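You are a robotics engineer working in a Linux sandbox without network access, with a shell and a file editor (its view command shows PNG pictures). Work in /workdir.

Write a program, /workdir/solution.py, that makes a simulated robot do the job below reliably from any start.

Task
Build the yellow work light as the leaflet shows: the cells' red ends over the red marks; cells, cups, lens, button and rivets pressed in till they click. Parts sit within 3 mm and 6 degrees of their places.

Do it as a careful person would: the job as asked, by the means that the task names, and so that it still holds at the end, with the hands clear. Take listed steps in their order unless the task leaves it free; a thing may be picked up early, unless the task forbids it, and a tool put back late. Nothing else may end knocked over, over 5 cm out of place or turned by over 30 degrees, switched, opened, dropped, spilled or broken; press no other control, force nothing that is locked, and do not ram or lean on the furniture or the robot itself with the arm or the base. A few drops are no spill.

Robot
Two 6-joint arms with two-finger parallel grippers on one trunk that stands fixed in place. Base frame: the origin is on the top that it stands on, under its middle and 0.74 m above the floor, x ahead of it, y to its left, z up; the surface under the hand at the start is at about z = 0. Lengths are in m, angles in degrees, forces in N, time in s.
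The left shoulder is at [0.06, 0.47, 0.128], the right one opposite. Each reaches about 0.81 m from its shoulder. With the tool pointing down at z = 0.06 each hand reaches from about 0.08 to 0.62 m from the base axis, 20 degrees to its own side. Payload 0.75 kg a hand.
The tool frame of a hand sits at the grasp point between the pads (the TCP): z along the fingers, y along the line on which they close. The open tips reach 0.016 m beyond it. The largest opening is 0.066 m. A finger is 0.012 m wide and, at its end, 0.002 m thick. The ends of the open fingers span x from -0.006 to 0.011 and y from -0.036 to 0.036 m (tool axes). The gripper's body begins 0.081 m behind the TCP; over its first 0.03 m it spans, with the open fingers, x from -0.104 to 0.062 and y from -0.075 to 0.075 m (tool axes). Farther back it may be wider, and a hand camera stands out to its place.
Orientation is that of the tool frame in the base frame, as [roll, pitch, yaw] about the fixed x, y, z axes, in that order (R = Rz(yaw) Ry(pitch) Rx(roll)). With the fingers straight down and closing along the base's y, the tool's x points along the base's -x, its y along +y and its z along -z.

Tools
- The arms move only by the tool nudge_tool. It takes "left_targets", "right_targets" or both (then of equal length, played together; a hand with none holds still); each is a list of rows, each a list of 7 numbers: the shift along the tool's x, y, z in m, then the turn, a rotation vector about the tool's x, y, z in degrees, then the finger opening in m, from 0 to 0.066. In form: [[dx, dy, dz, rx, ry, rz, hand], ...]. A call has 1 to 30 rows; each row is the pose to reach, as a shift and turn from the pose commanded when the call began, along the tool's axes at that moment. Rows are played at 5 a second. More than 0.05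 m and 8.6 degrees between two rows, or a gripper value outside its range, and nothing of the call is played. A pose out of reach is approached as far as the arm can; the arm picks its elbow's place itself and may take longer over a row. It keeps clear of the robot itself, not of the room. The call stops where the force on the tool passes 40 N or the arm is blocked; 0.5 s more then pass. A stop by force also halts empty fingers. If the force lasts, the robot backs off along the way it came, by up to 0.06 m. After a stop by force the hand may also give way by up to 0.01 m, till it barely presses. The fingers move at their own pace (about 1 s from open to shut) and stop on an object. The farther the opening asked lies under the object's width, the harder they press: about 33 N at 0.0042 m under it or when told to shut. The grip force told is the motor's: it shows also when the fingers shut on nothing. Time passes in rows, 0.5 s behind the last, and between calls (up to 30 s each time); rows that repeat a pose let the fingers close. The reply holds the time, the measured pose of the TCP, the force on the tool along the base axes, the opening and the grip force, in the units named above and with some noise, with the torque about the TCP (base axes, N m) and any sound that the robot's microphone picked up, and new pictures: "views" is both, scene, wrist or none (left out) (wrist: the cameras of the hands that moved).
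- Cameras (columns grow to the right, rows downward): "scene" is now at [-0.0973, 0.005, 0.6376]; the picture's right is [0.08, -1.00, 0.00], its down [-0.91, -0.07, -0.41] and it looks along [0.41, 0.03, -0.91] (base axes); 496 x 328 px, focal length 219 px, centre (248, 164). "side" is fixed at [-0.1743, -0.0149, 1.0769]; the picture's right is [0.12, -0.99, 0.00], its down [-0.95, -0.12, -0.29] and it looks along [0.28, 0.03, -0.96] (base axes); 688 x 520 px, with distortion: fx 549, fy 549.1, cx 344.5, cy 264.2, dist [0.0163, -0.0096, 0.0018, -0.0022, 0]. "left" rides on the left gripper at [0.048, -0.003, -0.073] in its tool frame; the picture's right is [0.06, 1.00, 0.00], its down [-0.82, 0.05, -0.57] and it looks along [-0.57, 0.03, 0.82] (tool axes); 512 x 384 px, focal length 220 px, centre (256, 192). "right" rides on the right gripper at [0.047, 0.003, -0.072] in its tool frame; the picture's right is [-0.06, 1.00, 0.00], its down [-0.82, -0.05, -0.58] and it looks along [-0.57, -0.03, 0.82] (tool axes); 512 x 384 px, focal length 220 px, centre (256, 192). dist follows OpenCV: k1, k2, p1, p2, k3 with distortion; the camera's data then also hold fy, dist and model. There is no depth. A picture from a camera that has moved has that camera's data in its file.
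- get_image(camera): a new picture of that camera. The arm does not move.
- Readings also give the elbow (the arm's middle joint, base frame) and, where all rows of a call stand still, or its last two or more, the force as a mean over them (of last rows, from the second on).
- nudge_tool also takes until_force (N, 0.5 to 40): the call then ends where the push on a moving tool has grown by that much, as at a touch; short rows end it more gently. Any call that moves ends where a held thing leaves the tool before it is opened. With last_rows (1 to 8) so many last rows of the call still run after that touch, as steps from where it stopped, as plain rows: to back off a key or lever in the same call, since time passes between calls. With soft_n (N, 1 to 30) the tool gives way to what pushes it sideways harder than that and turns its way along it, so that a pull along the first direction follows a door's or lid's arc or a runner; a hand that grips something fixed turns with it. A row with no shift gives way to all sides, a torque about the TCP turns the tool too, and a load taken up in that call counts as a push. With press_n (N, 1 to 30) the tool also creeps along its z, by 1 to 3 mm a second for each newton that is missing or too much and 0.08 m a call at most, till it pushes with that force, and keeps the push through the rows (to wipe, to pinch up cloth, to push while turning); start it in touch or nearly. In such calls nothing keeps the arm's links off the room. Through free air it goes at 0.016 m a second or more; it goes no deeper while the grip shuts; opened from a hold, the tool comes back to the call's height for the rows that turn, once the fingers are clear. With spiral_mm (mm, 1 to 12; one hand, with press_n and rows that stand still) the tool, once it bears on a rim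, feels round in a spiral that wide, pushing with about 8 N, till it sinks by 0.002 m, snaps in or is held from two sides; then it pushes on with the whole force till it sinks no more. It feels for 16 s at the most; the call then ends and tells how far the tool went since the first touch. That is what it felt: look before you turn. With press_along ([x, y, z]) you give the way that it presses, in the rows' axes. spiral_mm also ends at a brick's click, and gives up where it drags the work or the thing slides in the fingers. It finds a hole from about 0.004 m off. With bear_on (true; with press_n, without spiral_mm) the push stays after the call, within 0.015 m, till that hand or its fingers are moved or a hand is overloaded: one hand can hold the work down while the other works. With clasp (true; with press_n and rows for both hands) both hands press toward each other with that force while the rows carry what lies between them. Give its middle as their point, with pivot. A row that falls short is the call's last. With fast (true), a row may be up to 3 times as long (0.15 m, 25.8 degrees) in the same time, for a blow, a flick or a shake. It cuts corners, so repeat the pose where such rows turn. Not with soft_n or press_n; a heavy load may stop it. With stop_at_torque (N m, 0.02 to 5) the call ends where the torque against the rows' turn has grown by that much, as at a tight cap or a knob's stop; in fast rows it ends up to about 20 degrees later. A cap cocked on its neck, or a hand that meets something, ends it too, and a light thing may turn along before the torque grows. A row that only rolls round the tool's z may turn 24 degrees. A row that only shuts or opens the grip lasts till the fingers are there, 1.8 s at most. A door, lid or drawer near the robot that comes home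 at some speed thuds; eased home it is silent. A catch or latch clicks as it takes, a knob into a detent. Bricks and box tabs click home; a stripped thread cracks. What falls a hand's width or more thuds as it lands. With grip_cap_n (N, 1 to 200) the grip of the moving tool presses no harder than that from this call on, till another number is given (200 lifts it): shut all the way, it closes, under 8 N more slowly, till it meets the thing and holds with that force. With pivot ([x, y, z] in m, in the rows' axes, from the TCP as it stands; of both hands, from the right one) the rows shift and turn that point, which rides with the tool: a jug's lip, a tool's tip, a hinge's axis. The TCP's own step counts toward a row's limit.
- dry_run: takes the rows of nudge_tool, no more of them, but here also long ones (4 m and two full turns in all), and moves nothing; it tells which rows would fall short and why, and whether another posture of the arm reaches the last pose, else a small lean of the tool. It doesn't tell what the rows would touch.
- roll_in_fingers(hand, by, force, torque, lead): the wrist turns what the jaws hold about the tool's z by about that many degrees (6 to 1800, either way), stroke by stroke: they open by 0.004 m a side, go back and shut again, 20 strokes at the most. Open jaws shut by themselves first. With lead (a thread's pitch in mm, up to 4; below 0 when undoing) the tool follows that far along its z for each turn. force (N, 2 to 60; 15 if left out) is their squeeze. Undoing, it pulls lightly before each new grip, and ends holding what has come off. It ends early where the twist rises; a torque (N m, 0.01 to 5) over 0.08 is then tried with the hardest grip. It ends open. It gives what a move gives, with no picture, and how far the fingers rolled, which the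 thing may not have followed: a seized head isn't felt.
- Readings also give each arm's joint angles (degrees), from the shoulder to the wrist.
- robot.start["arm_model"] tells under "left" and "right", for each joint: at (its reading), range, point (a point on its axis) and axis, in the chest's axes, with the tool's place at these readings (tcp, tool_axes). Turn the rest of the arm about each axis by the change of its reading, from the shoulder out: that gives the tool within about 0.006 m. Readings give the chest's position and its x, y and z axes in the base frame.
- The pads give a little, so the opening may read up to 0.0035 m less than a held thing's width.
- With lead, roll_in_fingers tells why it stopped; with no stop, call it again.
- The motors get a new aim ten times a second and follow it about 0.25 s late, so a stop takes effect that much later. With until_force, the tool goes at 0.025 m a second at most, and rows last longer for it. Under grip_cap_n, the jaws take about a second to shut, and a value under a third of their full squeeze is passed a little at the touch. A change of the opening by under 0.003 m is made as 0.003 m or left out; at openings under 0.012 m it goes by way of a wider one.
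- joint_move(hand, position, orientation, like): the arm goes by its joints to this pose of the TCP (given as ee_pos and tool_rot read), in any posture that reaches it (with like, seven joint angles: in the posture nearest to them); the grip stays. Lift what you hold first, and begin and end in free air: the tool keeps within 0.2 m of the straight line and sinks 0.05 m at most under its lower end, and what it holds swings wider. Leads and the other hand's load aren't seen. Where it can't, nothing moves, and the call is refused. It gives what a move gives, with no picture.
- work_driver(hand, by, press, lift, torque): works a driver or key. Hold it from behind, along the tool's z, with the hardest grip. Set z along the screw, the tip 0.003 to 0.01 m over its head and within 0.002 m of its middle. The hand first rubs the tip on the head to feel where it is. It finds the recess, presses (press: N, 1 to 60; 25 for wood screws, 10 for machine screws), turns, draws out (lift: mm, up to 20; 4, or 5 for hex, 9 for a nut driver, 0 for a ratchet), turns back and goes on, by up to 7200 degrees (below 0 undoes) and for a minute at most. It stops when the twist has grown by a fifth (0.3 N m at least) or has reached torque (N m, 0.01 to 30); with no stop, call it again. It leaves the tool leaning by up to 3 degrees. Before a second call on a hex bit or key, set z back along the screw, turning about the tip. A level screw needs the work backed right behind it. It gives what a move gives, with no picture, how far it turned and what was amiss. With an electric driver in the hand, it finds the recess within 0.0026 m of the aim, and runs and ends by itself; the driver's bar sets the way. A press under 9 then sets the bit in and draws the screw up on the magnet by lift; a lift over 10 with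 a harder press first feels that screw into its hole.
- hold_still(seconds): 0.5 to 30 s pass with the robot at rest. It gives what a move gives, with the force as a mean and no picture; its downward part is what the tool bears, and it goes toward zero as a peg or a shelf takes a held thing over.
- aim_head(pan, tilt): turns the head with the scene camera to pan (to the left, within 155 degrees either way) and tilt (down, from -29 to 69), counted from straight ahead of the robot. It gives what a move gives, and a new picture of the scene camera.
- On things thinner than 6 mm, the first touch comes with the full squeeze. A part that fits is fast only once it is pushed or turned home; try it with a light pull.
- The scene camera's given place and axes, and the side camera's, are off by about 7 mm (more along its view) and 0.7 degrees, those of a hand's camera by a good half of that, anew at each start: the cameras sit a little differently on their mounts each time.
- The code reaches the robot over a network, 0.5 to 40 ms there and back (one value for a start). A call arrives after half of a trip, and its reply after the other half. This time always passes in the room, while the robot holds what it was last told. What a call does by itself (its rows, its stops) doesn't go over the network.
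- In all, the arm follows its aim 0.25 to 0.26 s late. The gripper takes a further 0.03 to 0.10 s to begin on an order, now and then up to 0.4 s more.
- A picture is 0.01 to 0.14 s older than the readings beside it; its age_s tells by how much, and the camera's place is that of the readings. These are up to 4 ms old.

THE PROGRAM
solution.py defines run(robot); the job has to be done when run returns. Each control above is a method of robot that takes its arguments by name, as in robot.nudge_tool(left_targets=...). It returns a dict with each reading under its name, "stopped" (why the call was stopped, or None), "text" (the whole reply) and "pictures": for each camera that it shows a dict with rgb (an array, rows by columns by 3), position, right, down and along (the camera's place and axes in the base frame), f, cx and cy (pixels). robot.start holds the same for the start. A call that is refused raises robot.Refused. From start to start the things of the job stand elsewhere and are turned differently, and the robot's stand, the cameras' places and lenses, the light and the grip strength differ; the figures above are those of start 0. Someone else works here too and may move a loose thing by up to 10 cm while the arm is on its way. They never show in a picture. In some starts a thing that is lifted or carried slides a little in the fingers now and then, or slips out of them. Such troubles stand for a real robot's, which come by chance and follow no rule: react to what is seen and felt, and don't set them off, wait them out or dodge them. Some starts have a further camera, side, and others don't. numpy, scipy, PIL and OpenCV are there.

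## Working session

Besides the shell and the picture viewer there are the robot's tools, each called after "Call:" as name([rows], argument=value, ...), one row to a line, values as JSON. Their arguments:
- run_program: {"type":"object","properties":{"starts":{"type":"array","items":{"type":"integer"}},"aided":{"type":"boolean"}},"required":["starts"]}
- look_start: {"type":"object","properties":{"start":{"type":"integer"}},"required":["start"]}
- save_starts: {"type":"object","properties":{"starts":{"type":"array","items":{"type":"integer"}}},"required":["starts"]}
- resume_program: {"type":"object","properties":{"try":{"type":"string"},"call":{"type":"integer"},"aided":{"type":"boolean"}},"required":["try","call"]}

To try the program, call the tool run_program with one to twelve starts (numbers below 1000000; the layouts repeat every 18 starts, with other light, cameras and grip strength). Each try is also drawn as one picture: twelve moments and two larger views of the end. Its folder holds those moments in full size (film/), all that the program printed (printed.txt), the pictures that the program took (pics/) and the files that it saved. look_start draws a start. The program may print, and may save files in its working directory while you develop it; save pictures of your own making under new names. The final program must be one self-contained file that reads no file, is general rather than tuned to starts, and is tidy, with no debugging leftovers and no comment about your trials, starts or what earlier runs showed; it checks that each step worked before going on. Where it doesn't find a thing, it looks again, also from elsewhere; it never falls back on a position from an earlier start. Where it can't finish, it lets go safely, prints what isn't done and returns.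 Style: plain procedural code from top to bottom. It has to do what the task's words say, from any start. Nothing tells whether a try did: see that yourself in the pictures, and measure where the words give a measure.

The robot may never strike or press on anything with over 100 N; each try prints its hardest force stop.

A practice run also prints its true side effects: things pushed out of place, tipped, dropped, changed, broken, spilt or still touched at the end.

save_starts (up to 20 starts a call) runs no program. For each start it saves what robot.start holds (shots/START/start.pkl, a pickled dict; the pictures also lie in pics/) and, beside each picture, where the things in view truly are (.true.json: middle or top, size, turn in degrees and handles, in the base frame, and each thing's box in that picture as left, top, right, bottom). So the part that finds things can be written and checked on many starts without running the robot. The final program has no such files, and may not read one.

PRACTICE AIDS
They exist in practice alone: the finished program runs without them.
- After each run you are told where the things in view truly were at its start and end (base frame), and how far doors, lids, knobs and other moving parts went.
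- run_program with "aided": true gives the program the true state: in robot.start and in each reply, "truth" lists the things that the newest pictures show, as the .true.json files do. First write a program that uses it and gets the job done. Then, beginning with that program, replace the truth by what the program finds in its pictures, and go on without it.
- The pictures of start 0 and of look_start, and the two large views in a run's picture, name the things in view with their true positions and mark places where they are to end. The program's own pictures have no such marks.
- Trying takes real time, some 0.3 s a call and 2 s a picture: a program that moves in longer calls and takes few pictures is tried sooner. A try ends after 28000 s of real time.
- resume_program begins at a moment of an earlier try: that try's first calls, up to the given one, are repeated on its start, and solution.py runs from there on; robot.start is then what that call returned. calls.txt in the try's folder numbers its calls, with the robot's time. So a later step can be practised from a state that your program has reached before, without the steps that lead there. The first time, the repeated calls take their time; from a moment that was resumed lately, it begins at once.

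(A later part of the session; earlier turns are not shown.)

```bash
cd /workdir; cat src/47_moves.py src/50_survey.py src/60_look.py
```

```text
# ---------------------------------------------------------------------------------------------
# Moving the hands
# ---------------------------------------------------------------------------------------------

def raised(pose, height):
    return shift(z=height) @ pose


def home(arm):
    return shift(290, 1.06 * SHOULDERS[arm["hand"]][1], 260) @ turn(y=180)


def moving_points(arm):
    points = hand_points(max(arm["opening"], arm["grip"]))
    return np.vstack([points, apply(arm["hold"], skin(arm["held"]["kind"]))]) if arm["held"] else points


def free_move(job, arm, aims):
    """Plays rows through free air."""
    reply = play(job, arm, aims)
    if reply["stopped"]:
        raise Trouble(reply["stopped"])
    arm["adrift"] |= bool(np.any(abs(arm["aim"] - arm["joints"] - lead(arm["joints"], 0)) > SLACK + 0.9))


def within_reach(arm, pose):
    """Draws a pose toward the shoulder as far as it takes to keep the elbow bent."""
    inward = unit((SHOULDERS[arm["hand"]] - apply(pose, (0, 0, -WRIST_TO_TCP))) * (1, 1, 0))
    for _ in range(30):
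        if joints_for(arm, pose)[2] > LOWEST[2] + 1:
            break
        pose = shift(*3 * inward) @ pose
    return pose


def route(arm, start, goal, points, level, bow):
    """Poses across the table, swung about the shoulder and bowed aside, with the lowest point above `level`."""
    ends = [within_reach(arm, raised(pose, max(0, level - apply(pose, points)[:, 2].min()))) for pose in (start, goal)]
    first, last = (joints_for(arm, pose) for pose in ends)
    lows = [apply(pose, points)[:, 2].min() for pose in ends]
    count = int(max((np.linalg.norm(goal[:3, 3] - start[:3, 3]) + np.linalg.norm(bow)) / 18, abs(last - first).max() / 10)) + 3
    poses = []
    for part in np.linspace(0, 1, count):
        pose = forward(arm["hand"], first + (last - first) * part + arm["offsets"])
        lift = np.interp(part, (0, 1), lows) - apply(pose, points)[:, 2].min()
        poses.append(within_reach(arm, shift(*np.multiply(bow, np.sin(np.pi * part)), lift) @ pose))
    return poses


def find_route(job, arm, start, goal, margin):
    """The lowest clear way to above the goal, as joint angles, or None."""
    points, around = moving_points(arm), []
    for solid, into, doubt in obstacles(job, arm["held"]):
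        ends = min(clearance([(solid, into, doubt)], apply(raised(pose, 100), points), margin + 2) for pose in (start, goal))
        around.append((solid, into, doubt - (margin + 2 - ends)))
    bows = [(0, 0)] + [(size * np.cos(a), size * np.sin(a)) for size in (50, 110) for a in np.arange(4) * np.pi / 2]
    for bow in bows:
        for level in (16, 30, 45, 60, 75, 100, 150) if bow == (0, 0) else (75, 130):
            poses = route(arm, start, raised(goal, 10), points, max(level, margin), bow)
            way = [joints_for(arm, pose) for pose in poses]
            if all(in_range(q, -2) for q in way) and abs(np.diff(way, axis=0)).max() < 40 and clearance(
                    around, np.vstack([apply(pose, points) for pose in poses[1:-1]]), margin) >= margin:
                return way
    return None


def travel(job, arm, goal, margin=14, easing=0.4):
    """Goes up, across, and straight down to the goal, if need be by way of the arm's home."""
    if arm["adrift"]:
        rise(job, arm, 15)
        reset_aim(job, arm)
    way = find_route(job, arm, tool(arm), goal, margin)
    if way is None:
        legs = [find_route(job, arm, *ends, margin) for ends in ((tool(arm), home(arm)), (home(arm), goal))]
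        if None in legs:
            raise Trouble("no clear way")
        way = legs[0] + legs[1]
    across = [q + lead(q, -DOWNWARD) for q in way]
    top = forward(arm["hand"], way[-1] + arm["offsets"])[2, 3] - goal[2, 3]
    down = [q + lead(q, DOWNWARD) for q in plumb_line(arm, goal, top)[::-1]]
    arm.update(bias=np.zeros(6), sides=DOWNWARD)
    free_move(job, arm, glide(arm["hand"], [arm["aim"], across[0]], 0.8) + glide(arm["hand"], across, 0.7)
              + glide(arm["hand"], across[-1:] + down, easing))
    check_hold(arm)


def plumb_line(arm, pose, height):
    """The joint angles along the way from a pose straight up."""
    return [joints_for(arm, within_reach(arm, raised(pose, z))) for z in np.linspace(0, height, int(height / 10) + 2)]


def aim_at(arm, q):
    """The aims that bring the joints to these angles, going on as they last came down."""
    return q + lead(q, arm["sides"]) + arm["bias"]


def run_up(job, arm, goal):
    """Backs every joint off and brings it slowly onto a pose in free air, learning how far short it stays."""
    end, above = plumb_line(arm, goal, 7)
    arm["sides"] = np.sign(end - above + RUN_UP / 5)
    run, aim = end - above + arm["sides"] * abs(RUN_UP), aim_at(arm, end)
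    back = end - run + lead(end, -arm["sides"]) + arm["bias"]
    free_move(job, arm, [back] * 2 + [aim - run * part for part in (1, 0.72, 0.46, 0.25, 0.1, 0.02, 0)])
    arm["bias"] = np.clip(arm["bias"] + 0.7 * (end - arm["joints"]), -1.5, 1.5)


def align(job, arm, goal, point, tolerance):
    """Comes onto a pose again and again, till a point of the tool is right over its place."""
    for attempt in range(6):
        miss = apply(tool(arm), point) - apply(goal, point)
        twist = np.linalg.norm(step_between(goal, tool(arm))[3:])
        if max(np.linalg.norm(miss[:2]), abs(miss[2]) / 4, twist * 1.4) < tolerance + 0.08 * attempt ** 2:
            return
        run_up(job, arm, goal)
    raise Trouble("the arm does not come onto its pose")


def height_over(arm, goal):
    return tool(arm)[2, 3] - goal[2, 3]


def sink(job, arm, goal):
    """Goes straight down to the goal in short steps, for as long as the tool follows."""
    lag, clicks = 0.0, job["clicks"]
    while height_over(arm, goal) > 0.8:
        before = height_over(arm, goal)
        level = max(before - 6, 0) - lag
        start, end = arm["aim"], aim_at(arm, joints_for(arm, within_reach(arm, raised(goal, level))))
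        reply = play(job, arm, [start + (end - start) * part for part in (0.4, 0.72, 0.92, 1)])
        lag = np.clip(0.7 * (height_over(arm, goal) - level), -1, 1.5)
        if reply["stopped"] or job["clicks"] > clicks or before - height_over(arm, goal) < 0.8:
            break


def rise(job, arm, height):
    """Goes straight up from where the tool is, each joint first taking up its slack."""
    line = plumb_line(arm, tool(arm), max(height, 5))
    line = [q + lead(q, np.clip((line[1] - line[0]) / 0.2, -1, 1)) for q in line]
    free_move(job, arm, line[:1] + glide(arm["hand"], line, 0.8, 0.5))


def set_grip(job, arm, opening):
    arm["grip"] = float(np.clip(opening, 0, 66))
    play(job, arm, [arm["aim"]] * 2)


def holding(arm):
    return abs(arm["opening"] + 1.5 - GRIPS[arm["held"]["kind"]]["width"]) < 4.5


def check_hold(arm):
    if arm["held"] and not holding(arm):
        raise Trouble("the %s is not in the fingers" % arm["held"]["kind"])


def park(job, arm):
    if np.linalg.norm(tool(arm)[:3, 3] - home(arm)[:3, 3]) > 40:
        travel(job, arm, home(arm), easing=0.8)


def clear_hands(job):
    for arm in job["arms"].values():
        park(job, arm)
    return True


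# ---------------------------------------------------------------------------------------------
# Searching the whole table
# ---------------------------------------------------------------------------------------------

GLANCES = ((0, 66), (20, 60), (-20, 60), (45, 62), (-45, 62), (0, 52))
CELL, MAP_HEIGHT = 2.0, 8.0
MAP = np.stack(np.meshgrid(np.arange(-90, 690, CELL), np.arange(-560, 620, CELL), [MAP_HEIGHT], indexing="ij"), -1)[:, :, 0]

# What to look for, from large to small: length, width, the height at which it shows, and the
# least match that counts.
FOOTPRINTS = {
    "back": (210, 60, 10, 0.4), "front": (214, 70, 17, 0.35), "stand": (180, 80, 6, 0.4), "strip": (144, 48, 8, 0.4),
    "lens": (142, 37, 8, 0.3), "cell": (65, 18, 9, 0.3), "button": (17, 17, 9, 0.2), "switch": (36, 36, 6, 0.15),
    "cup": (31, 31, 11, 0.2), "rivet": (13, 13, 6, 0.12),
}


def hide(view, points):
    """Leaves out of a picture what lies within the outline of these points."""
    local = apply(inv(view["pose"]), points)
    if local[:, 2].min() > 20:
        cv2.fillConvexPoly(view["open"], cv2.convexHull(np.int32(np.clip(project(view, local), -5000, 5000))), 0)


def table_maps(view):
    """The table as seen from straight above: where it is in sight, and how much each spot looks like each thing."""
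    local = apply(inv(view["pose"]), MAP)
    pixels = project(view, local)
    sight = np.float32((local[..., 2] > 50) & (local[..., 2] < 5.5 * view["f"]) & (sample(view["open"], pixels) > 0.99))
    features = sample(view["features"], pixels)
    for spread in (0.09, 0.05):
        mat = sight * np.exp(-((features / np.float32([4 * spread, spread, spread])) ** 2).sum(axis=2))
        features -= cv2.blur(features * mat[..., None], (51, 51)) / (cv2.blur(mat, (51, 51))[..., None] + 0.01)
    bright, warm, green = features.transpose(2, 0, 1)
    coloured = np.maximum(ramp(warm, 0.35, 0.6), ramp(abs(green), 0.08, 0.18))
    other = np.maximum(np.maximum(ramp(warm, 0.025, 0.09), ramp(abs(bright - 0.05), 0.15, 0.4)), coloured)
    plain = other * (1 - coloured)
    square = np.ones((11, 11))
    seen = np.zeros_like(sight)
    bare = cv2.findNonZero(cv2.morphologyEx(np.uint8(sight * (other < 0.5)), cv2.MORPH_OPEN, square))
    if bare is not None:
        cv2.fillConvexPoly(seen, cv2.convexHull(bare), 1)
    seen = cv2.erode(seen, np.ones((5, 5))) * sight
    maps = {
        "leaflet": other * sight, "mat": (1 - other) * sight,
        "back": ramp(warm, 0.4, 0.7),
        "front": ramp(-bright, 0.35, 0.6),
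        "stand": plain * ramp(-bright, -0.2, -0.05) * ramp(bright, -0.7, -0.5),
        "strip": plain * ramp(bright + warm, -0.1, 0.7),
        "lens": plain * ramp(bright, -0.1, 0.02),
        "cell": np.maximum(ramp(green, 0.08, 0.2) * ramp(bright, -0.7, -0.5), ramp(warm, 0.4, 0.7) * ramp(-green, 0.05, 0.15)),
        "button": ramp(warm, 0.35, 1.0),
        "switch": np.maximum(ramp(green, 0.05, 0.15), ramp(-bright, 0.3, 0.6)),
        "cup": plain * ramp(cv2.morphologyEx(bright, cv2.MORPH_GRADIENT, square), 0.1, 0.5),
        "rivet": (1 - coloured) * ramp(warm, 0.0, 0.08) * ramp(cv2.morphologyEx(bright, cv2.MORPH_TOPHAT, square), 0.03, 0.3) * ramp(bright, -0.05, 0.15),
    }
    return seen, {kind: np.float32(image) for kind, image in maps.items()}


def patch(along, across, length, width):
    """Which spots lie on a footprint: a round one if it is as long as wide."""
    if length == width:
        return np.float32(np.hypot(along, across) <= length / 2)
    return np.float32((abs(along) <= length / 2) & (abs(across) <= width / 2))


def best_match(images, kernels):
    """The best place on the map for one kernel to each image; the kernels are keyed by their heading."""
    best = (-np.inf, None, None)
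    for yaw, pair in kernels.items():
        scores = sum(cv2.filter2D(image, -1, kernel, borderType=cv2.BORDER_CONSTANT) for image, kernel in zip(images, pair))
        if scores.max() > best[0]:
            best = (scores.max(), MAP.reshape(-1, 3)[scores.argmax()], yaw)
    return best


def kernel_axes(size, yaw):
    x, y = np.meshgrid(*[np.arange(-(size // 4), size // 4 + 1) * CELL] * 2, indexing="ij")
    return x * np.cos(yaw * RAD) + y * np.sin(yaw * RAD), y * np.cos(yaw * RAD) - x * np.sin(yaw * RAD)


def on_level(view, point, height):
    """The point of that height which the camera sees in line with this one."""
    eye = view["pose"][:3, 3]
    return eye + (point - eye) * (height - eye[2]) / (point[2] - eye[2])


def find_leaflet(view):
    """The middle of the leaflet's foot, with x pointing away from the robot."""
    _, maps = table_maps(view)
    kernels = {}
    for yaw in np.arange(-15, 15.1, 1.5):
        along, across = kernel_axes(500, yaw)
        sheet, before = patch(along - 6, across, 12, 420), patch(along + 6, across, 12, 420)
        beside = patch(along - 6, abs(across) - 226, 12, 26)
        kernels[yaw] = (sheet / sheet.sum(), 0.7 * before / before.sum() + 0.3 * beside / beside.sum())
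    score, point, yaw = best_match((maps["leaflet"], maps["mat"]), kernels)
    return flat(*on_level(view, point, 0)[:2], yaw) if score > 1.35 else None


def find_things(view, wanted, refuted, stands):
    """The kinds and rough places of up to so many things of each kind, except where they proved not to be."""
    seen, maps = table_maps(view)
    free, stand, found = seen.copy(), np.zeros_like(seen), []
    for known in stands:
        stand = patch(*apply(inv(known["pose"]), MAP).transpose(2, 0, 1)[:2], 192, 92)
    for kind, point in refuted:
        maps[kind] *= np.linalg.norm(MAP[..., :2] - point, axis=2) > 22
    for kind, (length, width, height, least) in FOOTPRINTS.items():
        kernels = {}
        for yaw in range(0, 180, 6) if length > width else (0,):
            along, across = kernel_axes(length + 40, yaw)
            inside = patch(along, across, length, width)
            ring = patch(along, across, length + 20, width + 20) - patch(along, across, length + 4, width + 4)
            kernels[yaw] = (inside / inside.sum(), -0.7 * ring / ring.sum())
        for _ in range(wanted[kind]):
            usable = free if kind in ("cell", "button", "switch", "rivet") else free * (1 - stand)
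            score, point, yaw = best_match((maps[kind] * usable, np.maximum(maps[kind] * usable, 0.4 * (1 - seen))), kernels)
            if score < least:
                break
            found.append({"kind": kind, "pose": flat(*on_level(view, point, height)[:2], yaw) @ lying(kind), "sure": False})
            along, across, _ = apply(inv(flat(*point[:2], yaw)), MAP).transpose(2, 0, 1)
            cover = patch(along, across, length + 12, width + 12)
            if kind in ("back", "front"):
                beyond = patch(along, across, length + 70, width + 12) * cv2.dilate(np.float32(maps[kind] > 0.5), np.ones((5, 5)))
                cover = np.maximum(cover, beyond)
            stand, free = (cover, free) if kind == "stand" else (stand, free * (1 - cover))
    return found


def cube(middle, *half):
    return middle + np.array([(i, j, k) for i in SIDES for j in SIDES for k in SIDES]) * half


def hide_room(job, view):
    """Leaves out of a picture the leaflet, the wall and the robot."""
    hide(view, apply(job["leaflet"], [(x, 214 * side, z) for x, z in ((-3, 0), (150, 270), (195, 0)) for side in SIDES]))
    for y in range(-750, 750, 150):
        hide(view, apply(job["leaflet"], cube((290, y + 75, 0), 105, 76, 0)))
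    hide(view, np.vstack([cube((0, 0, 5), 55, 55, 5), cube((-150, 0, 400), 25, 25, 1)]))
    for hand, arm in job["arms"].items():
        shoulder, wrist, a = SHOULDERS[hand], apply(tool(arm), (0, 0, -WRIST_TO_TCP)), np.arange(0, 360, 30) * RAD
        foot = [np.c_[shoulder[0] + 108 * np.cos(a), shoulder[1] + 108 * np.sin(a), z + 0 * a] for z in (0, 20)]
        hide(view, np.vstack(foot + [cube(shoulder, 35), cube(shoulder - (120, 0, 90), 45)]))
< truncated 65 characters >"], 30)]))
        hide(view, np.vstack([cube(wrist, 40), cube(arm["elbow"], 40)]))
        hide(view, apply(tool(arm), cube((-20, 0, -90), 85, 80, 110)))


def take_stock(job, view):
    """Adds to the known things those missing ones that a picture shows."""
    hide_room(job, view)
    for thing in job["things"]:
        if thing["kind"] != "stand":
            hide(view, apply(thing["pose"], corners(shape_of(thing), 8)))
    wanted = {kind: count - len(things_of(job, kind)) for kind, count in job["left"].items()}
    job["things"] += find_things(view, wanted, job["refuted"], things_of(job, "stand"))


def things_of(job, kind):
    return [thing for thing in job["things"] if thing["kind"] == kind]


def scene_view(job, pan, tilt):
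    picture = call(job, "aim_head", pan=pan, tilt=tilt)["pictures"]["scene"]
    return make_view(picture, shift(*job["bias"]) @ given_pose(picture))


def survey(job, kind):
    """Looks the table over with the head's camera, turning it till a thing of this kind is known."""
    clear_hands(job)
    for pan, tilt in GLANCES:
        view = scene_view(job, pan, tilt)
        if not job["leaflet seen"]:
            leaflet = find_leaflet(view)
            if leaflet is None:
                continue
            job["leaflet"], job["leaflet seen"] = leaflet, True
        take_stock(job, view)
        if things_of(job, kind):
            return


# ---------------------------------------------------------------------------------------------
# Close looks with a hand's camera
# ---------------------------------------------------------------------------------------------

REACHES = (6, 4, 3, 2.5, 2, 2)
ROUND = ("cup", "button")


def nominal_mount(hand):
    side = np.sign(SHOULDERS[hand][1])
    right, along = unit(np.array([0.0595 * side, 0.998, 0])), unit(np.array([-0.574, 0.0343 * side, 0.818]))
    mount = shift(47.5, -3 * side, -72.5)
    mount[:3, :3] = Rotation.from_matrix(np.array([right, np.cross(along, right), along]).T).as_matrix()
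    return mount


def look(job, arm):
    picture = play(job, arm, [arm["aim"]], views="wrist")["pictures"][arm["hand"]]
    view = make_view(picture, tool(arm) @ arm["mount"])
    hide_fingers(view, arm["mount"], arm["opening"])
    arm["optics"] = {key: view[key] for key in ("f", "centre", "open")}
    if arm["held"]:
        arm["held"]["pose"] = tool(arm) @ arm["hold"]
    return dict(view, picture=picture)


def neighbours(job, thing):
    return [(shape_of(other), other["pose"]) for other in job["things"] if other is not thing and other["sure"]
            and np.linalg.norm(other["pose"][:2, 3] - thing["pose"][:2, 3]) < 45 + reach_of(other) + reach_of(thing)]


def reach_of(thing):
    return FOOTPRINTS[thing["kind"]][0] / 2


def on_light(job, kind, pose):
    if kind in ("back", "stand"):
        return False
    x, y, z = apply(inv(job["back"]["pose"]), pose[:3, 3])
    return abs(x) < 105 and abs(y) < 28 and z > 8


def resting(job, kind, pose):
    """The belief that a thing rests on the table, the stand or the light, about where the pose puts it."""
    if on_light(job, kind, pose):
        return belief(pose, (6, 6, 3, 3, 3, 5 if len(SHAPES[kind]["boxes"]) else 0.1), pose)
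    foot = pose @ inv(lying(kind))
    gap = min([np.linalg.norm(np.maximum(abs(apply(inv(stand["pose"]), foot[:3, 3])[:2]) - (90, 40), 0))
               for stand in things_of(job, "stand") if kind != "stand"], default=99)
    leaning = kind == "cell" and gap < 33
    level = flat(foot[0, 3], foot[1, 3], heading(foot[:, 0]), 6 if gap == 0 else 2 * leaning)
    spread = (20, 20, 2.5 if gap < 10 or leaning else 1, 0.5, 8 if leaning else 0.5, 0.1 if kind in ROUND else 15)
    return belief(level @ lying(kind), spread, level)


def search_turns(job, thing, radius):
    """By which angles a thing may be turned from how it is thought to lie."""
    kind = thing["kind"]
    if kind in ROUND or radius < 20 or on_light(job, kind, thing["pose"]):
        return (0,)
    circle = 180 if kind in ("switch", "lens") else 360
    if radius > 50 or kind in ("switch", "rivet"):
        return range(0, circle, 6 if reach_of(thing) > 50 else 15)
    return [flip + yaw for flip in range(0, 180 if thing["sure"] else circle, 180) for yaw in (0, -4, 4, -8, 8)]


def pictured(job, pose):
    """Whether a find lies behind the leaflet's foot, and so is only a drawing on it."""
    x, y, _ = apply(inv(job["leaflet"]), pose[:3, 3])
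    return x > 15 and abs(y) < 205


def best_fit(job, view, thing, radius):
    """Seeks a thing within `radius` of where it is thought to be."""
    kind, solid, others = thing["kind"], shape_of(thing), neighbours(job, thing)
    view = dict(view, open=view["open"].copy())
    for twin in things_of(job, kind):
        if twin is not thing and twin["sure"] and (radius > 28 or not thing["sure"]):
            hide(view, apply(twin["pose"], skin(kind)))
    starts = [slide(view, solid, footing(thing) @ turn(z=yaw) @ lying(kind), radius, others)
              for yaw in search_turns(job, thing, radius)]
    fits = []
    for _, pose in sorted(starts, key=lambda start: pictured(job, start[1]) - start[0])[:3]:
        level, certainty = resting(job, kind, pose)
        fits.append(refine(view, solid, pose, (shift(*(thing["pose"] - level)[:2, 3]) @ level, certainty), others, REACHES))
    return max(fits, key=merit)


def locate(job, view, thing, radius):
    """Sets a thing's pose from a picture, and tells whether it was found there."""
    fit = best_fit(job, view, thing, radius)
    found = fit["score"] > (0.48 if reach_of(thing) > 30 else 0.55) and fit["count"] > 9 and not pictured(job, fit["pose"])
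    if found:
        thing.update(pose=fit["pose"], sure=True, certainty=fit["certainty"])
    return found


def in_sight(view, thing):
    """The share of a thing that lies in the open part of a picture."""
    local = apply(inv(view["pose"]) @ thing["pose"], skin(thing["kind"]))
    return np.mean(sample(view["open"], project(view, local)) * (local[:, 2] > 30) * (np.linalg.norm(local, axis=1) < 330))


def locate_around(job, view, point):
    """Finds the things near a point that are known only roughly."""
    for thing in sorted(job["things"], key=lambda thing: -reach_of(thing)):
        near = np.linalg.norm(thing["pose"][:2, 3] - point[:2]) < 130 + reach_of(thing)
        if near and not thing["sure"] and in_sight(view, thing) > (0.5 if reach_of(thing) > 50 else 0.9):
            locate(job, view, thing, 28)


def viewpoints(job, arm, point, distance, leans, margin=12):
    """The clear poses from which the camera sees a point from above, with their joint angles and leans."""
    points, around, found = moving_points(arm), obstacles(job, arm["held"]), []
    for lean, roll in leans:
        for yaw in range(0, 360, 30):
            pose = shift(*point) @ turn(z=yaw) @ turn(y=180 - lean) @ turn(x=roll) @ shift(0.14 * distance - 47.5, 0, 72.5 - distance)
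            q, swept = joints_for(arm, pose), apply(pose, points)
            if suits(arm, pose, 5) and swept[:, 2].min() > 30 + margin and clearance(around, swept, margin) >= margin:
                found.append((pose, q, np.hypot(lean, roll)))
    return found


def look_at(job, arm, thing, distance=165, margin=12):
    """Takes a picture of a thing, a long one lying across it."""
    def cost(choice):
        pose, q, lean = choice
        lengthwise = abs(pose[:3, 0] @ footing(thing)[:3, 0]) * (reach_of(thing) > 30)
        return lean / 12 + abs(q - arm["joints"])[3:].max() / 150 + abs(q[5]) / 150 + 3 * lengthwise ** 2

    for leans in (((0, 0), (15, 0), (0, -15), (0, 15)), ((30, 0), (15, -25), (15, 25), (-15, 0), (42, 0))):
        for farther in (0, 45):
            choices = viewpoints(job, arm, footing(thing)[:3, 3], distance + farther, leans, margin)
            if choices:
                travel(job, arm, min(choices, key=cost)[0], margin, 0.7)
                return look(job, arm)
    raise Trouble("the %s cannot be looked at" % thing["kind"])


def nearer_arm(job, thing):
    return min(job["arms"].values(), key=lambda arm: np.linalg.norm(SHOULDERS[arm["hand"]] - thing["pose"][:3, 3]) - 150 * arm["known"])


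def take_turn(job, arm):
    for other in job["arms"].values():
        if other is not arm:
            park(job, other)


def forget(job, thing):
    job["things"] = [other for other in job["things"] if other is not thing]


def seek(job, arm, thing):
    """Looks closely at a thing and at what lies round it, and from farther off if it is not where it was."""
    take_turn(job, arm)
    for distance, radius in ((165, 28), (215, 50), (255, 110)):
        view = look_at(job, arm, thing, distance + reach_of(thing) / 5)
        found = locate(job, view, thing, radius)
        locate_around(job, view, thing["pose"][:3, 3])
        if found:
            return radius < 50 or locate(job, look_at(job, arm, thing, 165 + reach_of(thing) / 5), thing, 28)
    return False


def sweep(job, kind):
    """Looks the table over with the hands' cameras, spot by spot, till a thing of this kind is known."""
    for x, y in ((x, y * side) for side in SIDES[::-1] for x, y in ((170, 110), (370, 110), (400, 370), (190, 290))):
        spot = {"kind": kind, "pose": shift(x, y) @ lying(kind)}
        arm = nearer_arm(job, spot)
        take_turn(job, arm)
        take_stock(job, look_at(job, arm, spot, 280))
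        if things_of(job, kind):
            return


def inspect(job, arm, thing):
    """Makes sure of a loose thing. One that is not there, or never was where a hand can go, is forgotten."""
    try:
        found = seek(job, arm, thing)
    except Trouble:
        if thing["sure"]:
            raise
        found = False
    if not found:
        forget(job, thing)
        job["refuted"].append((thing["kind"], footing(thing)[:2, 3]))
    return found


def find_hold(job, arm, view):
    """Measures how the part sits in the fingers. That it has slid or pivoted is believed only if that fits clearly better."""
    thing, pose, pads = arm["held"], tool(arm) @ arm["hold"], tool(arm) @ shift(3.5, 0, 10)
    thing["pose"], long = pose, reach_of(thing) > 30
    solid, others = shape_of(thing), neighbours(job, thing)
    axes = pads @ turn(y=heading(-pads[2, (2, 0)]))
    starts = [slide(view, solid, pads @ turn(y=pitch) @ inv(pads) @ pose, 10 if long else 6, others, axes[:3, (0, 2)].T * [[long], [1]])
              for pitch in ((0, -5, 5, -10, 10, -15, 15) if long else (0,))]
    fits = [(1.12, refine(view, solid, pose, belief(pose, (0.5 + 0.5 * long, 0.25, 0.4, 0.5, 0.5, 0.5), axes), others, REACHES))]
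    spread = (2, 0.25, 1.5, 0.5, 2, 0.5) if long else (0.4, 0.25, 1.5, 0.5, 0.5, 0.5)
    for _, start in [(0, pose)] + sorted(starts, key=lambda start: -start[0])[:2]:
        fits.append((1, refine(view, solid, start, belief(start, spread, axes), others, REACHES)))
    fit = max(fits, key=lambda pair: pair[0] * merit(pair[1]))[1]
    if fit["score"] > 0.45:
        thing["pose"], arm["hold"] = fit["pose"], inv(tool(arm)) @ fit["pose"]


# ---------------------------------------------------------------------------------------------
# Learning where an arm truly is, from pictures of the light's back
# ---------------------------------------------------------------------------------------------

def solve_arm(arm, sightings, place, spread):
    """The joints' offsets and the camera's seat that explain the sightings, and the back's place with them."""
    def mounted(x):
        return stepped(TIP, x[9:]) @ inv(TIP) @ arm["first mount"]

    def misses(x):
        eye, back = mounted(x), flat(*(place + x[:3]))
        return np.concatenate([weights @ step_between(seen, inv(forward(arm["hand"], q + x[3:9]) @ eye) @ back)
                               for q, seen, weights in sightings] + [x / spreads])

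    spreads = np.r_[spread, spread, spread / 3, 1, 1.5, 1.5, 3, 3, 3, 0.2, 0.2, 0.4, 0.5, 0.5, 0.3]
    x = least_squares(misses, least_squares(misses, np.zeros(15), method="lm").x, loss="soft_l1", f_scale=2, x_scale="jac", max_nfev=15).x
    arm["offsets"], arm["mount"] = x[3:9], mounted(x)
    return flat(*(place + x[:3])), np.sqrt(np.mean(misses(x) ** 2))


def sight_back(job, arm, view, radius, turns, heights):
    """The back's pose in a picture, without trusting the arm: as a pose, and as a sighting for solve_arm."""
    back = job["back"]
    starts = [slide(view, shape_of(back), raised(back["pose"], z) @ turn(z=yaw), radius) for yaw in turns for z in heights]
    fits = [refine(view, shape_of(back), pose, belief(pose, (30, 30, 30, 10, 10, 10)), reaches=(9, 7, 6) + REACHES)
            for _, pose in sorted(starts, key=lambda start: -start[0])[:4]]
    fit = max(fits, key=merit)
    if fit["score"] < 0.5 or fit["count"] < 40:
        return None, None
    noise = 0.3 * np.linalg.inv(fit["certainty"] + 1e-4 * np.eye(6)) + np.diag([0.2, 0.2, 0.2, 0.05, 0.05, 0.05]) ** 2
    return fit["pose"], (arm["joints"], inv(view["pose"]) @ fit["pose"], np.linalg.inv(np.linalg.cholesky(noise)))


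def spread_out(choices, count):
    """So many viewpoints whose wrists differ most, in the order of the hand's turn."""
    wrists = np.array([q[3:] * (1, 1.5, 0.35) for _, q, _ in choices])
    chosen = [int(np.linalg.norm(wrists - wrists.mean(axis=0), axis=1).argmax())]
    while len(chosen) < min(count, len(choices)):
        chosen.append(int(np.linalg.norm(wrists[:, None] - wrists[chosen], axis=2).min(axis=1).argmax()))
    return sorted((choices[number] for number in chosen), key=lambda choice: choice[1][5])


def calibrate(job, arm):
    """Tells whether the arm is known now; if not, all stays as it was."""
    back, before = job["back"], job["back"]["pose"]
    take_turn(job, arm)
    view = look_at(job, arm, back, 215, 30)
    arm["mount"] = arm["first mount"] = fit_mount(view["picture"], nominal_mount(arm["hand"]), arm["opening"])
    turns = [flip + yaw for flip in (0, 180) for yaw in (-8, -4, 0, 4, 8)]
    pose, sighting = sight_back(job, arm, look(job, arm), 66, turns, (-12, 0, 12))
    if pose is None:
        return False
    known, spread = (before, 0.6) if back["sure"] else (pose, 100)
    place, sightings = np.r_[known[:2, 3], heading(known[:, 0])], [sighting]
    back["pose"], misfit = solve_arm(arm, sightings, place, spread)
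    leans = ((0, 0), (22, 0), (-12, 0), (8, -20), (8, 20))
    for goal, _, _ in spread_out(viewpoints(job, arm, raised(back["pose"], 15)[:3, 3], 175, leans, 18), 6):
        travel(job, arm, goal, 15, 0.6)
        pose, sighting = sight_back(job, arm, look(job, arm), 30, (-3, 0, 3), (0,))
        if pose is not None:
            sightings.append(sighting)
            back["pose"], misfit = solve_arm(arm, sightings, place, spread)
    if len(sightings) >= 4 and misfit < 4:
        back["sure"] = arm["known"] = True
    else:
        back["pose"], arm["offsets"] = before, np.zeros(6)
    return arm["known"]
```

```bash
cd /workdir; cat src/70_plan.py src/80_work.py src/90_run.py
```

```text
# ---------------------------------------------------------------------------------------------
# Choosing grips and places
# ---------------------------------------------------------------------------------------------

def grasps(kind):
    """The tool's poses in a part's axes that grip it, each with its cost."""
    grip, slants = GRIPS[kind], [(lean, 0) for lean in (0, 10, -10, 20, -20, 30, -30)]
    slants += [(39, 0), (45, 0)] * (kind == "rivet")
    slants += [(lean, 12 * side) for lean in (0, 20, -20) for side in SIDES] * (kind in ("cell", "rivet"))
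    for lean, roll in slants:
        sine, depth = np.sin(lean * RAD), grip["contact"] - grip["low"] - abs(roll) * (grip["width"] + 10) / 160
        for along in grip["alongs"]:
            tip = shift(along + depth * sine, 0, grip["contact"]) @ turn(x=roll) @ shift(z=5 * abs(sine) - depth)
            for spin in range(0, 360, grip["spin"]):
                yield (abs(lean) / 8 + abs(roll) / 2.5 + abs(along - grip["alongs"][0]) / 15,
                       inv(lying(kind)) @ turn(z=spin) @ tip @ turn(y=180 - lean) @ inv(TIP))


def pose_cost(arm, pose, opening, around, headroom, overlap=1):
    """How ill a pose suits an arm: infinite if it is out of reach, or the fingers overlap something by more than allowed."""
    if not suits(arm, pose, 4) or not suits(arm, raised(pose, headroom), 1):
        return np.inf
    q, points = joints_for(arm, pose), apply(pose, hand_points(opening))
    body = min(clearance(around, points[:len(BODY)], 7), points[:len(BODY), 2].min() - 3)
    gap = clearance(around, points[len(BODY):], body) if body > -1 else -np.inf
    repeats = sum(np.linalg.norm((pose - tried)[:3] * (50, 50, 50, 1)) < 25 for tried in arm["tried"])
    awkward = max(0, 48 - q[2]) / 8 + max(0, 30 - q[4]) / 8 + abs(q[5]) / 200
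    return (7 - gap) ** 2 / 5 + 10 * (gap < -1) + awkward + 1.5 * repeats if gap > -overlap else np.inf


def plan(job, thing, pose, targets):
    """The best arm, grasp, opening and target for bringing a part from a pose to one of the targets."""
    width, around = GRIPS[thing["kind"]]["width"], obstacles(job, thing)
    best = {"cost": np.inf}
    for arm in (arm for arm in job["arms"].values() if arm["known"]):
        for cost, grasp in grasps(thing["kind"]):
            if cost >= best["cost"]:
                continue
            extra, opening = min((pose_cost(arm, pose @ grasp, width + room, around, 70, 5) + (11 - room) / 4, min(width + room, 66))
                                 for room in (11, 6, 4))
            for target in targets if cost + extra < best["cost"] else ():
                camera = apply(target @ grasp, (60, 0, 0)) - job["back"]["pose"][:3, 3]
                total = cost + extra + min(np.linalg.norm(camera[:2]), 160) / 80 + 5 * ((target @ grasp)[2, 0] < -0.6)
                total += pose_cost(arm, target @ grasp, width + 6, around, 45) if total < best["cost"] else 0
                if total < best["cost"]:
                    best = {"cost": total, "arm": arm, "grasp": grasp, "opening": opening, "target": target}
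    return best


def seats(job, kind, seat):
    """The equal poses at which the fingers can leave a part in its seat."""
    above = job["back"]["pose"] @ raised(seat, FITS[kind]["release"])
    return [above @ turn(z=spin) for spin in range(0, 360, FITS[kind]["spin"])]


def spines(places, length):
    """Points along the middle of a footprint, for rows of x, y and heading."""
    along = np.linspace(-length / 2, length / 2, int(length / 25) + 2)
    x, y, yaw = places.T[..., None]
    return np.dstack([x + along * np.cos(yaw * RAD), y + along * np.sin(yaw * RAD), 4 + 0 * x * along])


def from_shoulder(hand, points):
    return np.linalg.norm(points[..., :2] - SHOULDERS[hand][:2], axis=-1)


def grid(xs, ys, yaws):
    return np.stack(np.meshgrid(xs, ys, yaws), axis=-1).reshape(-1, 3).astype(float)


def choose_site(job):
    """Where to build the light so that the fewest parts have to be handled twice, and what lies in the way there."""
    back = job["back"]
    places = np.vstack([np.r_[back["pose"][:2, 3], heading(back["pose"][:, 0])],
                        grid(range(154, 400, 12), range(-156, 157, 12), range(0, 180, 15))])
    middle, ends = spines(places, 170), spines(places, 192)[:, (0, -1)]
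    far = {hand: from_shoulder(hand, ends).max(axis=1) for hand in SHOULDERS}
    cost = 1.2 * (np.arange(len(places)) > 0) + np.maximum(np.minimum(*far.values()) - 480, 0) / 100
    cost += 100 * (np.maximum(*far.values()) > 690) + 100 * (np.minimum(*far.values()) > 560)
    cost[1:] += 100 * (from_shoulder(nearer_arm(job, back)["hand"], places[1:]) > 545)
    fixed = obstacles(job, *job["things"])
    for obstacle, room in zip(fixed, (110, 60, 80, 80, 75, 60)):
        cost += np.maximum(room - ground_gaps(obstacle, middle).min(axis=1), 0) / 5
    gaps = []
    for thing in (thing for thing in job["things"] if thing is not back):
        gap = ground_gaps((shape_of(thing), inv(thing["pose"]), 0), middle).min(axis=1) - 30
        gap[0] = 99
        gaps.append((thing, gap))
        cost += (100 if thing["kind"] == "stand" else 1.1) * (gap < 14) + 0.3 * ramp(-gap, -30, -14)
        if thing["kind"] != "stand":
            cost += np.min([np.maximum(ramp(far[hand], 552, 580), ramp(from_shoulder(hand, thing["pose"][:3, 3]), 560, 600))
                            for hand in SHOULDERS], axis=0)
    best = cost.argmin()
    return flat(*places[best]), sorted(((gap[best], thing) for thing, gap in gaps if gap[best] < 40), key=lambda pair: pair[0])


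def free_spots(job, thing, site):
    """Poses on the bare table, clear of the site, that suit a part which is to go there."""
    kind = thing["kind"]
    length, width = FOOTPRINTS[kind][:2]
    places = grid(range(110, 440, 20), range(-400, 401, 20), (0,) if kind in ROUND else range(0, 360, 30))
    middle = spines(places, length - width)
    around = obstacles(job, thing) + [(SHAPES["back"], inv(site), 10)]
    gap = np.min([ground_gaps(obstacle, middle).min(axis=1) - obstacle[2] for obstacle in around], axis=0) - width / 2
    near = min(SHOULDERS, key=lambda hand: from_shoulder(hand, site[:3, 3]))
    serving = [hand for hand in SHOULDERS if hand == near or from_shoulder(hand, spines(np.array(
        [np.r_[site[:2, 3], heading(site[:, 0])]]), 192)).max() < 560]
    reach = np.min([from_shoulder(hand, places) for hand in serving], axis=0)
    fetch = from_shoulder(nearer_arm(job, thing)["hand"], places)
    cost = (np.maximum(50 - gap, 0) / 10 + np.maximum(abs(reach - 400) - 90, 0) / 15 + np.maximum(fetch - 520, 0) / 15
            + np.linalg.norm(places[:, :2] - footing(thing)[:2, 3], axis=1) / 150)
    while True:
        best = np.where(gap > 12, cost, np.inf).argmin()
        if gap[best] <= 12:
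            return
        here = np.linalg.norm(places[:, :2] - places[best, :2], axis=1)
        yield [flat(*place) @ lying(kind) for place in places[(here < 1) & (gap > max(12, min(gap[best], 50) - 10))]]
        gap[here < 45] = 0


def plan_aside(job, thing, site, then=None):
    """A plan for laying a part on a free spot, from which it can go to one of the poses `then`."""
    for _, spots in zip(range(10), free_spots(job, thing, site)):
        if then:
            onward = np.array([plan(job, thing, spot, then)["cost"] for spot in spots])
            spots = [spot for spot, cost in zip(spots, onward) if cost < min(onward.min() + 1.5, 16)]
        elif thing["kind"] not in ROUND:
            spots = sorted(spots, key=lambda spot: np.linalg.norm(step_between(thing["pose"], spot)[3:]))[:5]
        choice = plan(job, thing, thing["pose"], [spot @ turn(z=spin) for spot in spots
                                                  for spin in (range(0, 360, 45) if thing["kind"] in ROUND else (0,))])
        if choice["cost"] < np.inf:
            return choice
    return None


# ---------------------------------------------------------------------------------------------
# Picking up, laying down and pressing in
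# ---------------------------------------------------------------------------------------------

ASIDES = [(0, 0), (0, 0), (0, 0), (1, 0.7), (-1, -0.7), (-1, 0.7), (1, -0.7)]


def pick(job, thing, choice):
    arm, grasp, kind = choice["arm"], choice["grasp"], thing["kind"]
    hover = apply(thing["pose"], skin(kind))[:, 2].max() - apply(thing["pose"] @ grasp, TIP[:3, 3])[2] + 10
    arm["tried"] += [thing["pose"] @ grasp, choice["target"] @ grasp]
    take_turn(job, arm)
    arm["grip"] = choice["opening"]
    travel(job, arm, raised(thing["pose"] @ grasp, hover + 8))
    run_up(job, arm, raised(thing["pose"] @ grasp, hover))
    if not locate(job, look(job, arm), thing, 9):
        raise Trouble("the %s has moved" % kind)
    goal = thing["pose"] @ grasp
    align(job, arm, raised(goal, hover), TIP[:3, 3], 1.3)
    sink(job, arm, goal)
    if height_over(arm, goal) > 3:
        rise(job, arm, hover)
        raise Trouble("the fingers did not get round the %s" % kind)
    set_grip(job, arm, 0)
    arm.update(held=thing, hold=inv(stepped(grasp, step_between(goal, tool(arm)) * (1, 0, 1, 0, 1, 0))))
    if not on_light(job, kind, thing["pose"]):
        thing["home"] = thing["pose"]
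    check_hold(arm)
    rise(job, arm, 22)
    check_hold(arm)
    find_hold(job, arm, look(job, arm))


def let_go(job, arm, height):
    """Opens a little, but not so far that the fingers' backs bear on anything, and goes up."""
    thing = arm["held"]
    thing["pose"], arm["held"] = tool(arm) @ arm["hold"], None
    set_grip(job, arm, GRIPS[thing["kind"]]["width"] + 6)
    if arm["opening"] < arm["grip"] - 0.8:
        set_grip(job, arm, arm["opening"] - 3.2)
    rise(job, arm, height)
    set_grip(job, arm, 66)


def lay_down(job, arm, target):
    thing = arm["held"]
    travel(job, arm, raised(target, 20) @ inv(arm["hold"]))
    find_hold(job, arm, look(job, arm))
    run_up(job, arm, raised(target, 10) @ inv(arm["hold"]))
    sink(job, arm, raised(target, -2) @ inv(arm["hold"]))
    let_go(job, arm, apply(target, skin(thing["kind"]))[:, 2].max() + 20)
    thing["pose"] = resting(job, thing["kind"], thing["pose"])[0]
    locate(job, look(job, arm), thing, 12)


def set_aside(job, thing, site, then=None):
    thing["troubles"] = thing.get("troubles", 0) + 1
    choice = plan_aside(job, thing, site, then)
    if choice is None:
        raise Trouble("the %s cannot be gripped" % thing["kind"])
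    pick(job, thing, choice)
    lay_down(job, choice["arm"], choice["target"])
    thing.update(troubles=0, laid=True)


def put_back(job, arm):
    """Lays the held part where it came from, or on another free spot."""
    thing = arm["held"]
    around, opening = obstacles(job, thing), GRIPS[thing["kind"]]["width"] + 7
    for spots in chain([[thing["home"]]], islice(free_spots(job, thing, job["back"]["pose"]), 10)):
        costs = [pose_cost(arm, spot @ inv(arm["hold"]), opening, around, 45) for spot in spots]
        if min(costs) < np.inf:
            return lay_down(job, arm, spots[np.argmin(costs)])
    raise Trouble("there is no room for the %s" % thing["kind"])


def feel(job, arm):
    """Feels round in a small spiral for the way in."""
    play(job, arm, [arm["aim"]] * 2, press_n=6, spiral_mm=3, press_along=(-tool(arm)[2, :3]).tolist())
    arm.update(aim=arm["joints"], adrift=True)


def press(job, arm, forces):
    """Bears straight down with the fingertips, harder and harder, till something clicks."""
    aim, q, clicks = aim_at(arm, arm["joints"]), arm["joints"] + arm["offsets"], job["clicks"]
    levers = np.array([((tool(arm) - forward(arm["hand"], q + step)) @ TIP)[2, 3] for step in np.eye(6) * 0.01]) / (10 * RAD)
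    for force in forces:
        reply = play(job, arm, [aim + GIVE * levers * (force - less) for less in (3, 0, 0)])
        if job["clicks"] > clicks or reply["stopped"]:
            break
    play(job, arm, [(arm["aim"] + aim_at(arm, arm["joints"])) / 2, arm["joints"] + lead(arm["joints"], 0)])


def track_light(job, view):
    """Corrects the light's pose as far as a picture adds to what is known."""
    back = job["back"]
    fit = refine(view, shape_of(back), back["pose"], belief(back["pose"], (1, 1, 1, 0.3, 0.3, 0.3)), neighbours(job, back), (4, 3, 2.5, 2))
    if fit["score"] > 0.4 and fit["count"] > 15:
        back["pose"] = fit["pose"]


def doubt_at(point, certainty):
    """How far sideways a point of the light may be off, where a picture gives its pose this certainty."""
    lever = np.c_[np.eye(3), np.cross(np.eye(3), point).T * RAD][:2]
    return np.sqrt(np.linalg.eigvalsh(lever @ np.linalg.inv(certainty / 8 + belief(np.eye(4), (5, 5, 2, 1, 1, 3))[1]) @ lever.T).max())


def foresee(job, arm, pose):
    """The certainty that a picture from this pose would give of the light, past the held part."""
    back, view = job["back"], dict(arm["optics"], pose=pose @ arm["mount"])
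    lines = outline(view, shape_of(back), back["pose"], [(shape_of(arm["held"]), pose @ arm["hold"])])
    seen = inv(view["pose"]) @ back["pose"]
    slopes = edge_slopes(view, seen, lines["edges"][:, :3], image_normals(view, seen, lines["edges"])[1])
    return 0.6 * slopes.T @ (slopes * lines["weight"][:, None])


def sight_seat(job, arm, goal, seat):
    """Looks at the light past the held part, from near the pose at which the part goes in."""
    back, around, choices = job["back"], obstacles(job, arm["held"]), []
    beside = unit(goal[:3, 1] * (1, 1, 0))
    for forth, aside in ((forth, aside) for forth in (-15, 15, 50, 85) for aside in (0, -60, 60)):
        pose = within_reach(arm, shift(*(forth * np.cross((0, 0, 1), beside) + aside * beside)) @ raised(goal, 30))
        if suits(arm, pose, 0) and clearance(around, apply(pose, moving_points(arm)), 8) >= 8:
            choices.append((doubt_at(seat, foresee(job, arm, pose)), np.hypot(forth, aside) / 250, pose))
    for doubt, _, pose in sorted(choices, key=lambda choice: sum(choice[:2]))[:3]:
        travel(job, arm, pose, easing=0.6)
        view = look(job, arm)
        if (locate(job, view, back, 10) or locate(job, view, back, 28)) and doubt_at(seat, back["certainty"]) < doubt + 1.2:
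            return
    job["light lost"] = True
    raise Trouble("the light is not where it was")


def insert(job, arm, place):
    """Brings the held part between its guides, presses it if it is to click, and lets go."""
    back, kind, clicks = job["back"], arm["held"]["kind"], job["clicks"]
    fit = FITS[kind]
    hover, pressed = fit["entry"] - fit["release"] + 5, fit["clicks"] and not fit["release"]

    def goal(height, aside=(0, 0)):
        return back["pose"] @ shift(*aside, height) @ place @ inv(arm["hold"])

    def under(height):
        return job["clicks"] > clicks or height_over(arm, goal(-fit["release"])) < height

    for attempt, aside in enumerate(ASIDES):
        sight_seat(job, arm, goal(hover), place[:3, 3])
        travel(job, arm, goal(hover + 5), 4)
        run_up(job, arm, goal(hover))
        view = look(job, arm)
        find_hold(job, arm, view)
        track_light(job, view)
        align(job, arm, goal(hover, aside), arm["hold"][:3, 3], 0.6)
        sink(job, arm, goal(0 if fit["release"] else -2, aside))
        check_hold(arm)
        if not under(fit["snug"]) and attempt % 2:
            feel(job, arm)
        if pressed and job["clicks"] == clicks and under(max(fit["snug"], 6)):
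            press(job, arm, (10, 17, 24, 31))
        if job["clicks"] > clicks or under(fit["snug"] + 0.25 * attempt) and (attempt or not pressed):
            return let_go(job, arm, 45)
        rise(job, arm, 10 - height_over(arm, goal(hover)))
    raise Trouble("the %s does not go in" % kind)


def tamp(job, thing):
    """Presses a part that stands in its guides with the fingertips."""
    kind, back = thing["kind"], job["back"]
    top = apply(inv(back["pose"]), thing["pose"][:3, 3] * (1, 1, 0) + (0, 0, apply(thing["pose"], skin(kind))[:, 2].max()))
    opening, around = 12 if kind == "cup" else 0, obstacles(job, thing)
    choices = [(arm, shift(*top) @ turn(z=yaw) @ turn(y=180 - lean) @ inv(TIP), lean)
               for arm in job["arms"].values() for yaw in range(0, 360, 30) for lean in (0, 12, -12, 24)]
    costs = [pose_cost(arm, back["pose"] @ place, opening, around, 40) + abs(lean) / 4
             + np.linalg.norm(step_between(tool(arm), back["pose"] @ place)) / 150 for arm, place, lean in choices]
    if min(costs) == np.inf:
        raise Trouble("the %s cannot be pressed" % kind)
    arm, place, _ = choices[np.argmin(costs)]
    arm["tried"].append(back["pose"] @ place)
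    take_turn(job, arm)
    arm["grip"] = opening
    travel(job, arm, raised(back["pose"] @ place, 22))
    view, clicks, meant = look(job, arm), job["clicks"], inv(back["pose"]) @ thing["pose"]
    locate(job, view, back, 10)
    thing["pose"] = back["pose"] @ meant
    if kind != "lens" or not locate(job, view, thing, 8) or np.linalg.norm(step_between(back["pose"] @ meant, thing["pose"])[:2]) < 3:
        run_up(job, arm, raised(back["pose"] @ place, 8))
        align(job, arm, raised(back["pose"] @ place, 8), TIP[:3, 3], 1.2)
        sink(job, arm, raised(back["pose"] @ place, -14))
        if job["clicks"] == clicks:
            press(job, arm, (12, 19, 26, 33, 50))
    rise(job, arm, 45)
    set_grip(job, arm, 66)


def add_to_light(job, thing, seat):
    back, (x, y, z) = job["back"], seat[:3, 3]
    if thing["kind"] == "cell":
        added = [box(x - 32.3, x + 20.3, -6.5, 6.5, 5, 19, "green", False), box(x + 20.3, x + 32.3, -6.5, 6.5, 5, 19, "red", False)]
    else:
        added = [(form, tuple(np.add(size, (x, y, z, x, y, z) if form == "box" else (x, y, z, z, 0, 0))), surface, edges)
                 for form, size, surface, edges in SOLIDS[thing["kind"]] if (form, surface) != ("box", "hole")]
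    back["solids"] = back.get("solids", SOLIDS["back"]) + added
    back["shape"] = shape(back["solids"], 2.5)
    forget(job, thing)
    job["left"][thing["kind"]] -= 1
    for arm in job["arms"].values():
        arm["tried"] = []


def next_part(job, kind):
    """The part to take next: one that was left on the light, else the least tried and nearest."""
    for search in (survey, sweep):
        if not things_of(job, kind):
            search(job, kind)
    if not things_of(job, kind):
        job["refuted"] = []
        raise Trouble("no %s is in sight" % kind)
    return min(things_of(job, kind), key=lambda thing: (
        not on_light(job, kind, thing["pose"]), thing.get("troubles", 0),
        from_shoulder(nearer_arm(job, thing)["hand"], thing["pose"][:3, 3]) * (not thing.get("laid"))))


def lies_home(job, view, thing, seat):
    """Whether a picture leaves no doubt that a part lies level and down on its seat."""
    if not locate(job, view, thing, 6):
        return True
    off = step_between(job["back"]["pose"] @ seat, thing["pose"])
    return off[2] < 2.8 and (inv(job["back"]["pose"]) @ thing["pose"])[2, 2] > np.cos(3.5 * RAD)


def fit_part(job, kind, seat):
    """One go at a step of the leaflet; tells whether the step is done."""
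    if np.linalg.norm((job["site"] - job["back"]["pose"])[:2, 3]) > 40 and not any(prepare_site(job) for _ in range(8)):
        return False
    thing = next_part(job, kind)
    if not inspect(job, nearer_arm(job, thing), thing):
        return False
    targets = seats(job, kind, seat)
    choice = plan(job, thing, thing["pose"], targets)
    if choice["cost"] > 18:
        set_aside(job, thing, job["back"]["pose"], targets)
        return False
    arm, place = choice["arm"], inv(job["back"]["pose"]) @ choice["target"]
    pick(job, thing, choice)
    clicks = job["clicks"]
    insert(job, arm, place)
    view = look(job, arm)
    track_light(job, view)
    if FITS[kind]["clicks"] and job["clicks"] == clicks:
        tamp(job, thing)
    done = job["clicks"] > clicks if FITS[kind]["clicks"] else lies_home(job, view, thing, seat)
    if done:
        add_to_light(job, thing, seat)
    return done


def recover(job):
    """Frees the hands after a trouble, and finds the light again if it was lost."""
    for arm in job["arms"].values():
        thing = arm["held"]
        if thing and not holding(arm):
            thing.update(pose=resting(job, thing["kind"], tool(arm) @ arm["hold"])[0], sure=False)
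            arm["held"] = None
            rise(job, arm, 35)
        if arm["held"]:
            put_back(job, arm)
        elif arm["grip"] < 66:
            rise(job, arm, 20)
            set_grip(job, arm, 66)
    if job["light lost"]:
        if not seek(job, nearer_arm(job, job["back"]), job["back"]):
            raise Trouble("the light is not in sight")
        job["light lost"] = False


def prepare_site(job):
    """One go at getting the back to where it can be built on; tells whether it is there."""
    back = job["back"]
    site, near = choose_site(job)
    if np.linalg.norm(step_between(site, back["pose"])[[0, 1, 5]]) < 12:
        job["site"] = site
        return True
    arm = nearer_arm(job, back)
    for gap, thing in near:
        if not thing["sure"]:
            inspect(job, arm, thing)
            return False
    if near and near[0][0] < 14:
        if inspect(job, arm, near[0][1]):
            set_aside(job, near[0][1], site)
        return False
    choice = plan(job, back, back["pose"], [site, site @ turn(z=180)])
    if choice["cost"] == np.inf:
        raise Trouble("the back cannot be gripped")
    job["light lost"] = True
    pick(job, back, choice)
    lay_down(job, choice["arm"], choice["target"])
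    job["light lost"], job["site"] = False, site
    return True


def persist(job, tries, step, *details):
    for _ in range(tries):
        try:
            recover(job)
            if step(job, *details):
                return True
        except Trouble as trouble:
            print("Trying again:", trouble)
    return False


def find_back(job):
    back = job["back"] = next_part(job, "back")
    if not calibrate(job, nearer_arm(job, back)):
        forget(job, back)
    return back["sure"]


def correct_head(job):
    """Learns from the back, whose place is known now, how far off the head's camera is."""
    clear_hands(job)
    view = scene_view(job, *GLANCES[0])
    hide_room(job, view)
    for seen in find_things(view, {kind: int(kind == "back") for kind in FOOTPRINTS}, [], []):
        bias = (job["back"]["pose"] - seen["pose"])[:3, 3]
        if np.linalg.norm(bias) < 50:
            job["bias"], job["leaflet"] = bias, shift(*bias) @ job["leaflet"]
            for thing in job["things"]:
                thing["pose"] = thing["pose"] if thing["sure"] else shift(*bias) @ thing["pose"]
    return True


def ready_arms(job):
    job["light lost"] = not all(arm["known"] or calibrate(job, arm) for arm in job["arms"].values())
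    return not job["light lost"]


def new_job(robot):
    arms = {hand: {"hand": hand, "offsets": np.zeros(6), "mount": nominal_mount(hand), "known": False,
                   "grip": 66.0, "adrift": True, "held": None, "tried": []} for hand in SHOULDERS}
    job = {"robot": robot, "arms": arms, "things": [], "refuted": [], "bias": np.zeros(3), "leaflet": flat(470, 0, 0),
           "leaflet seen": False, "light lost": False, "clicks": 0,
           "left": {kind: max(1, sum(kind == step[0] for step in STEPS)) for kind in FOOTPRINTS}}
    take_readings(job, robot.start)
    for arm in arms.values():
        arm["aim"] = arm["joints"]
    return job


def build(job, steps):
    """Works through the leaflet's steps, and gives those that are left."""
    while steps and persist(job, 9, fit_part, *steps[0]):
        steps = steps[1:]
    return steps


def run(robot):
    job = new_job(robot)
    ready = all(persist(job, tries, step) for tries, step in ((4, find_back), (2, correct_head), (16, prepare_site), (3, ready_arms)))
    left = build(job, STEPS) if ready else STEPS
    job["light lost"] = False
    persist(job, 3, clear_hands)
    print("Not done: " + ", ".join(kind for kind, _ in left) if left else "The work light is built.")
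```

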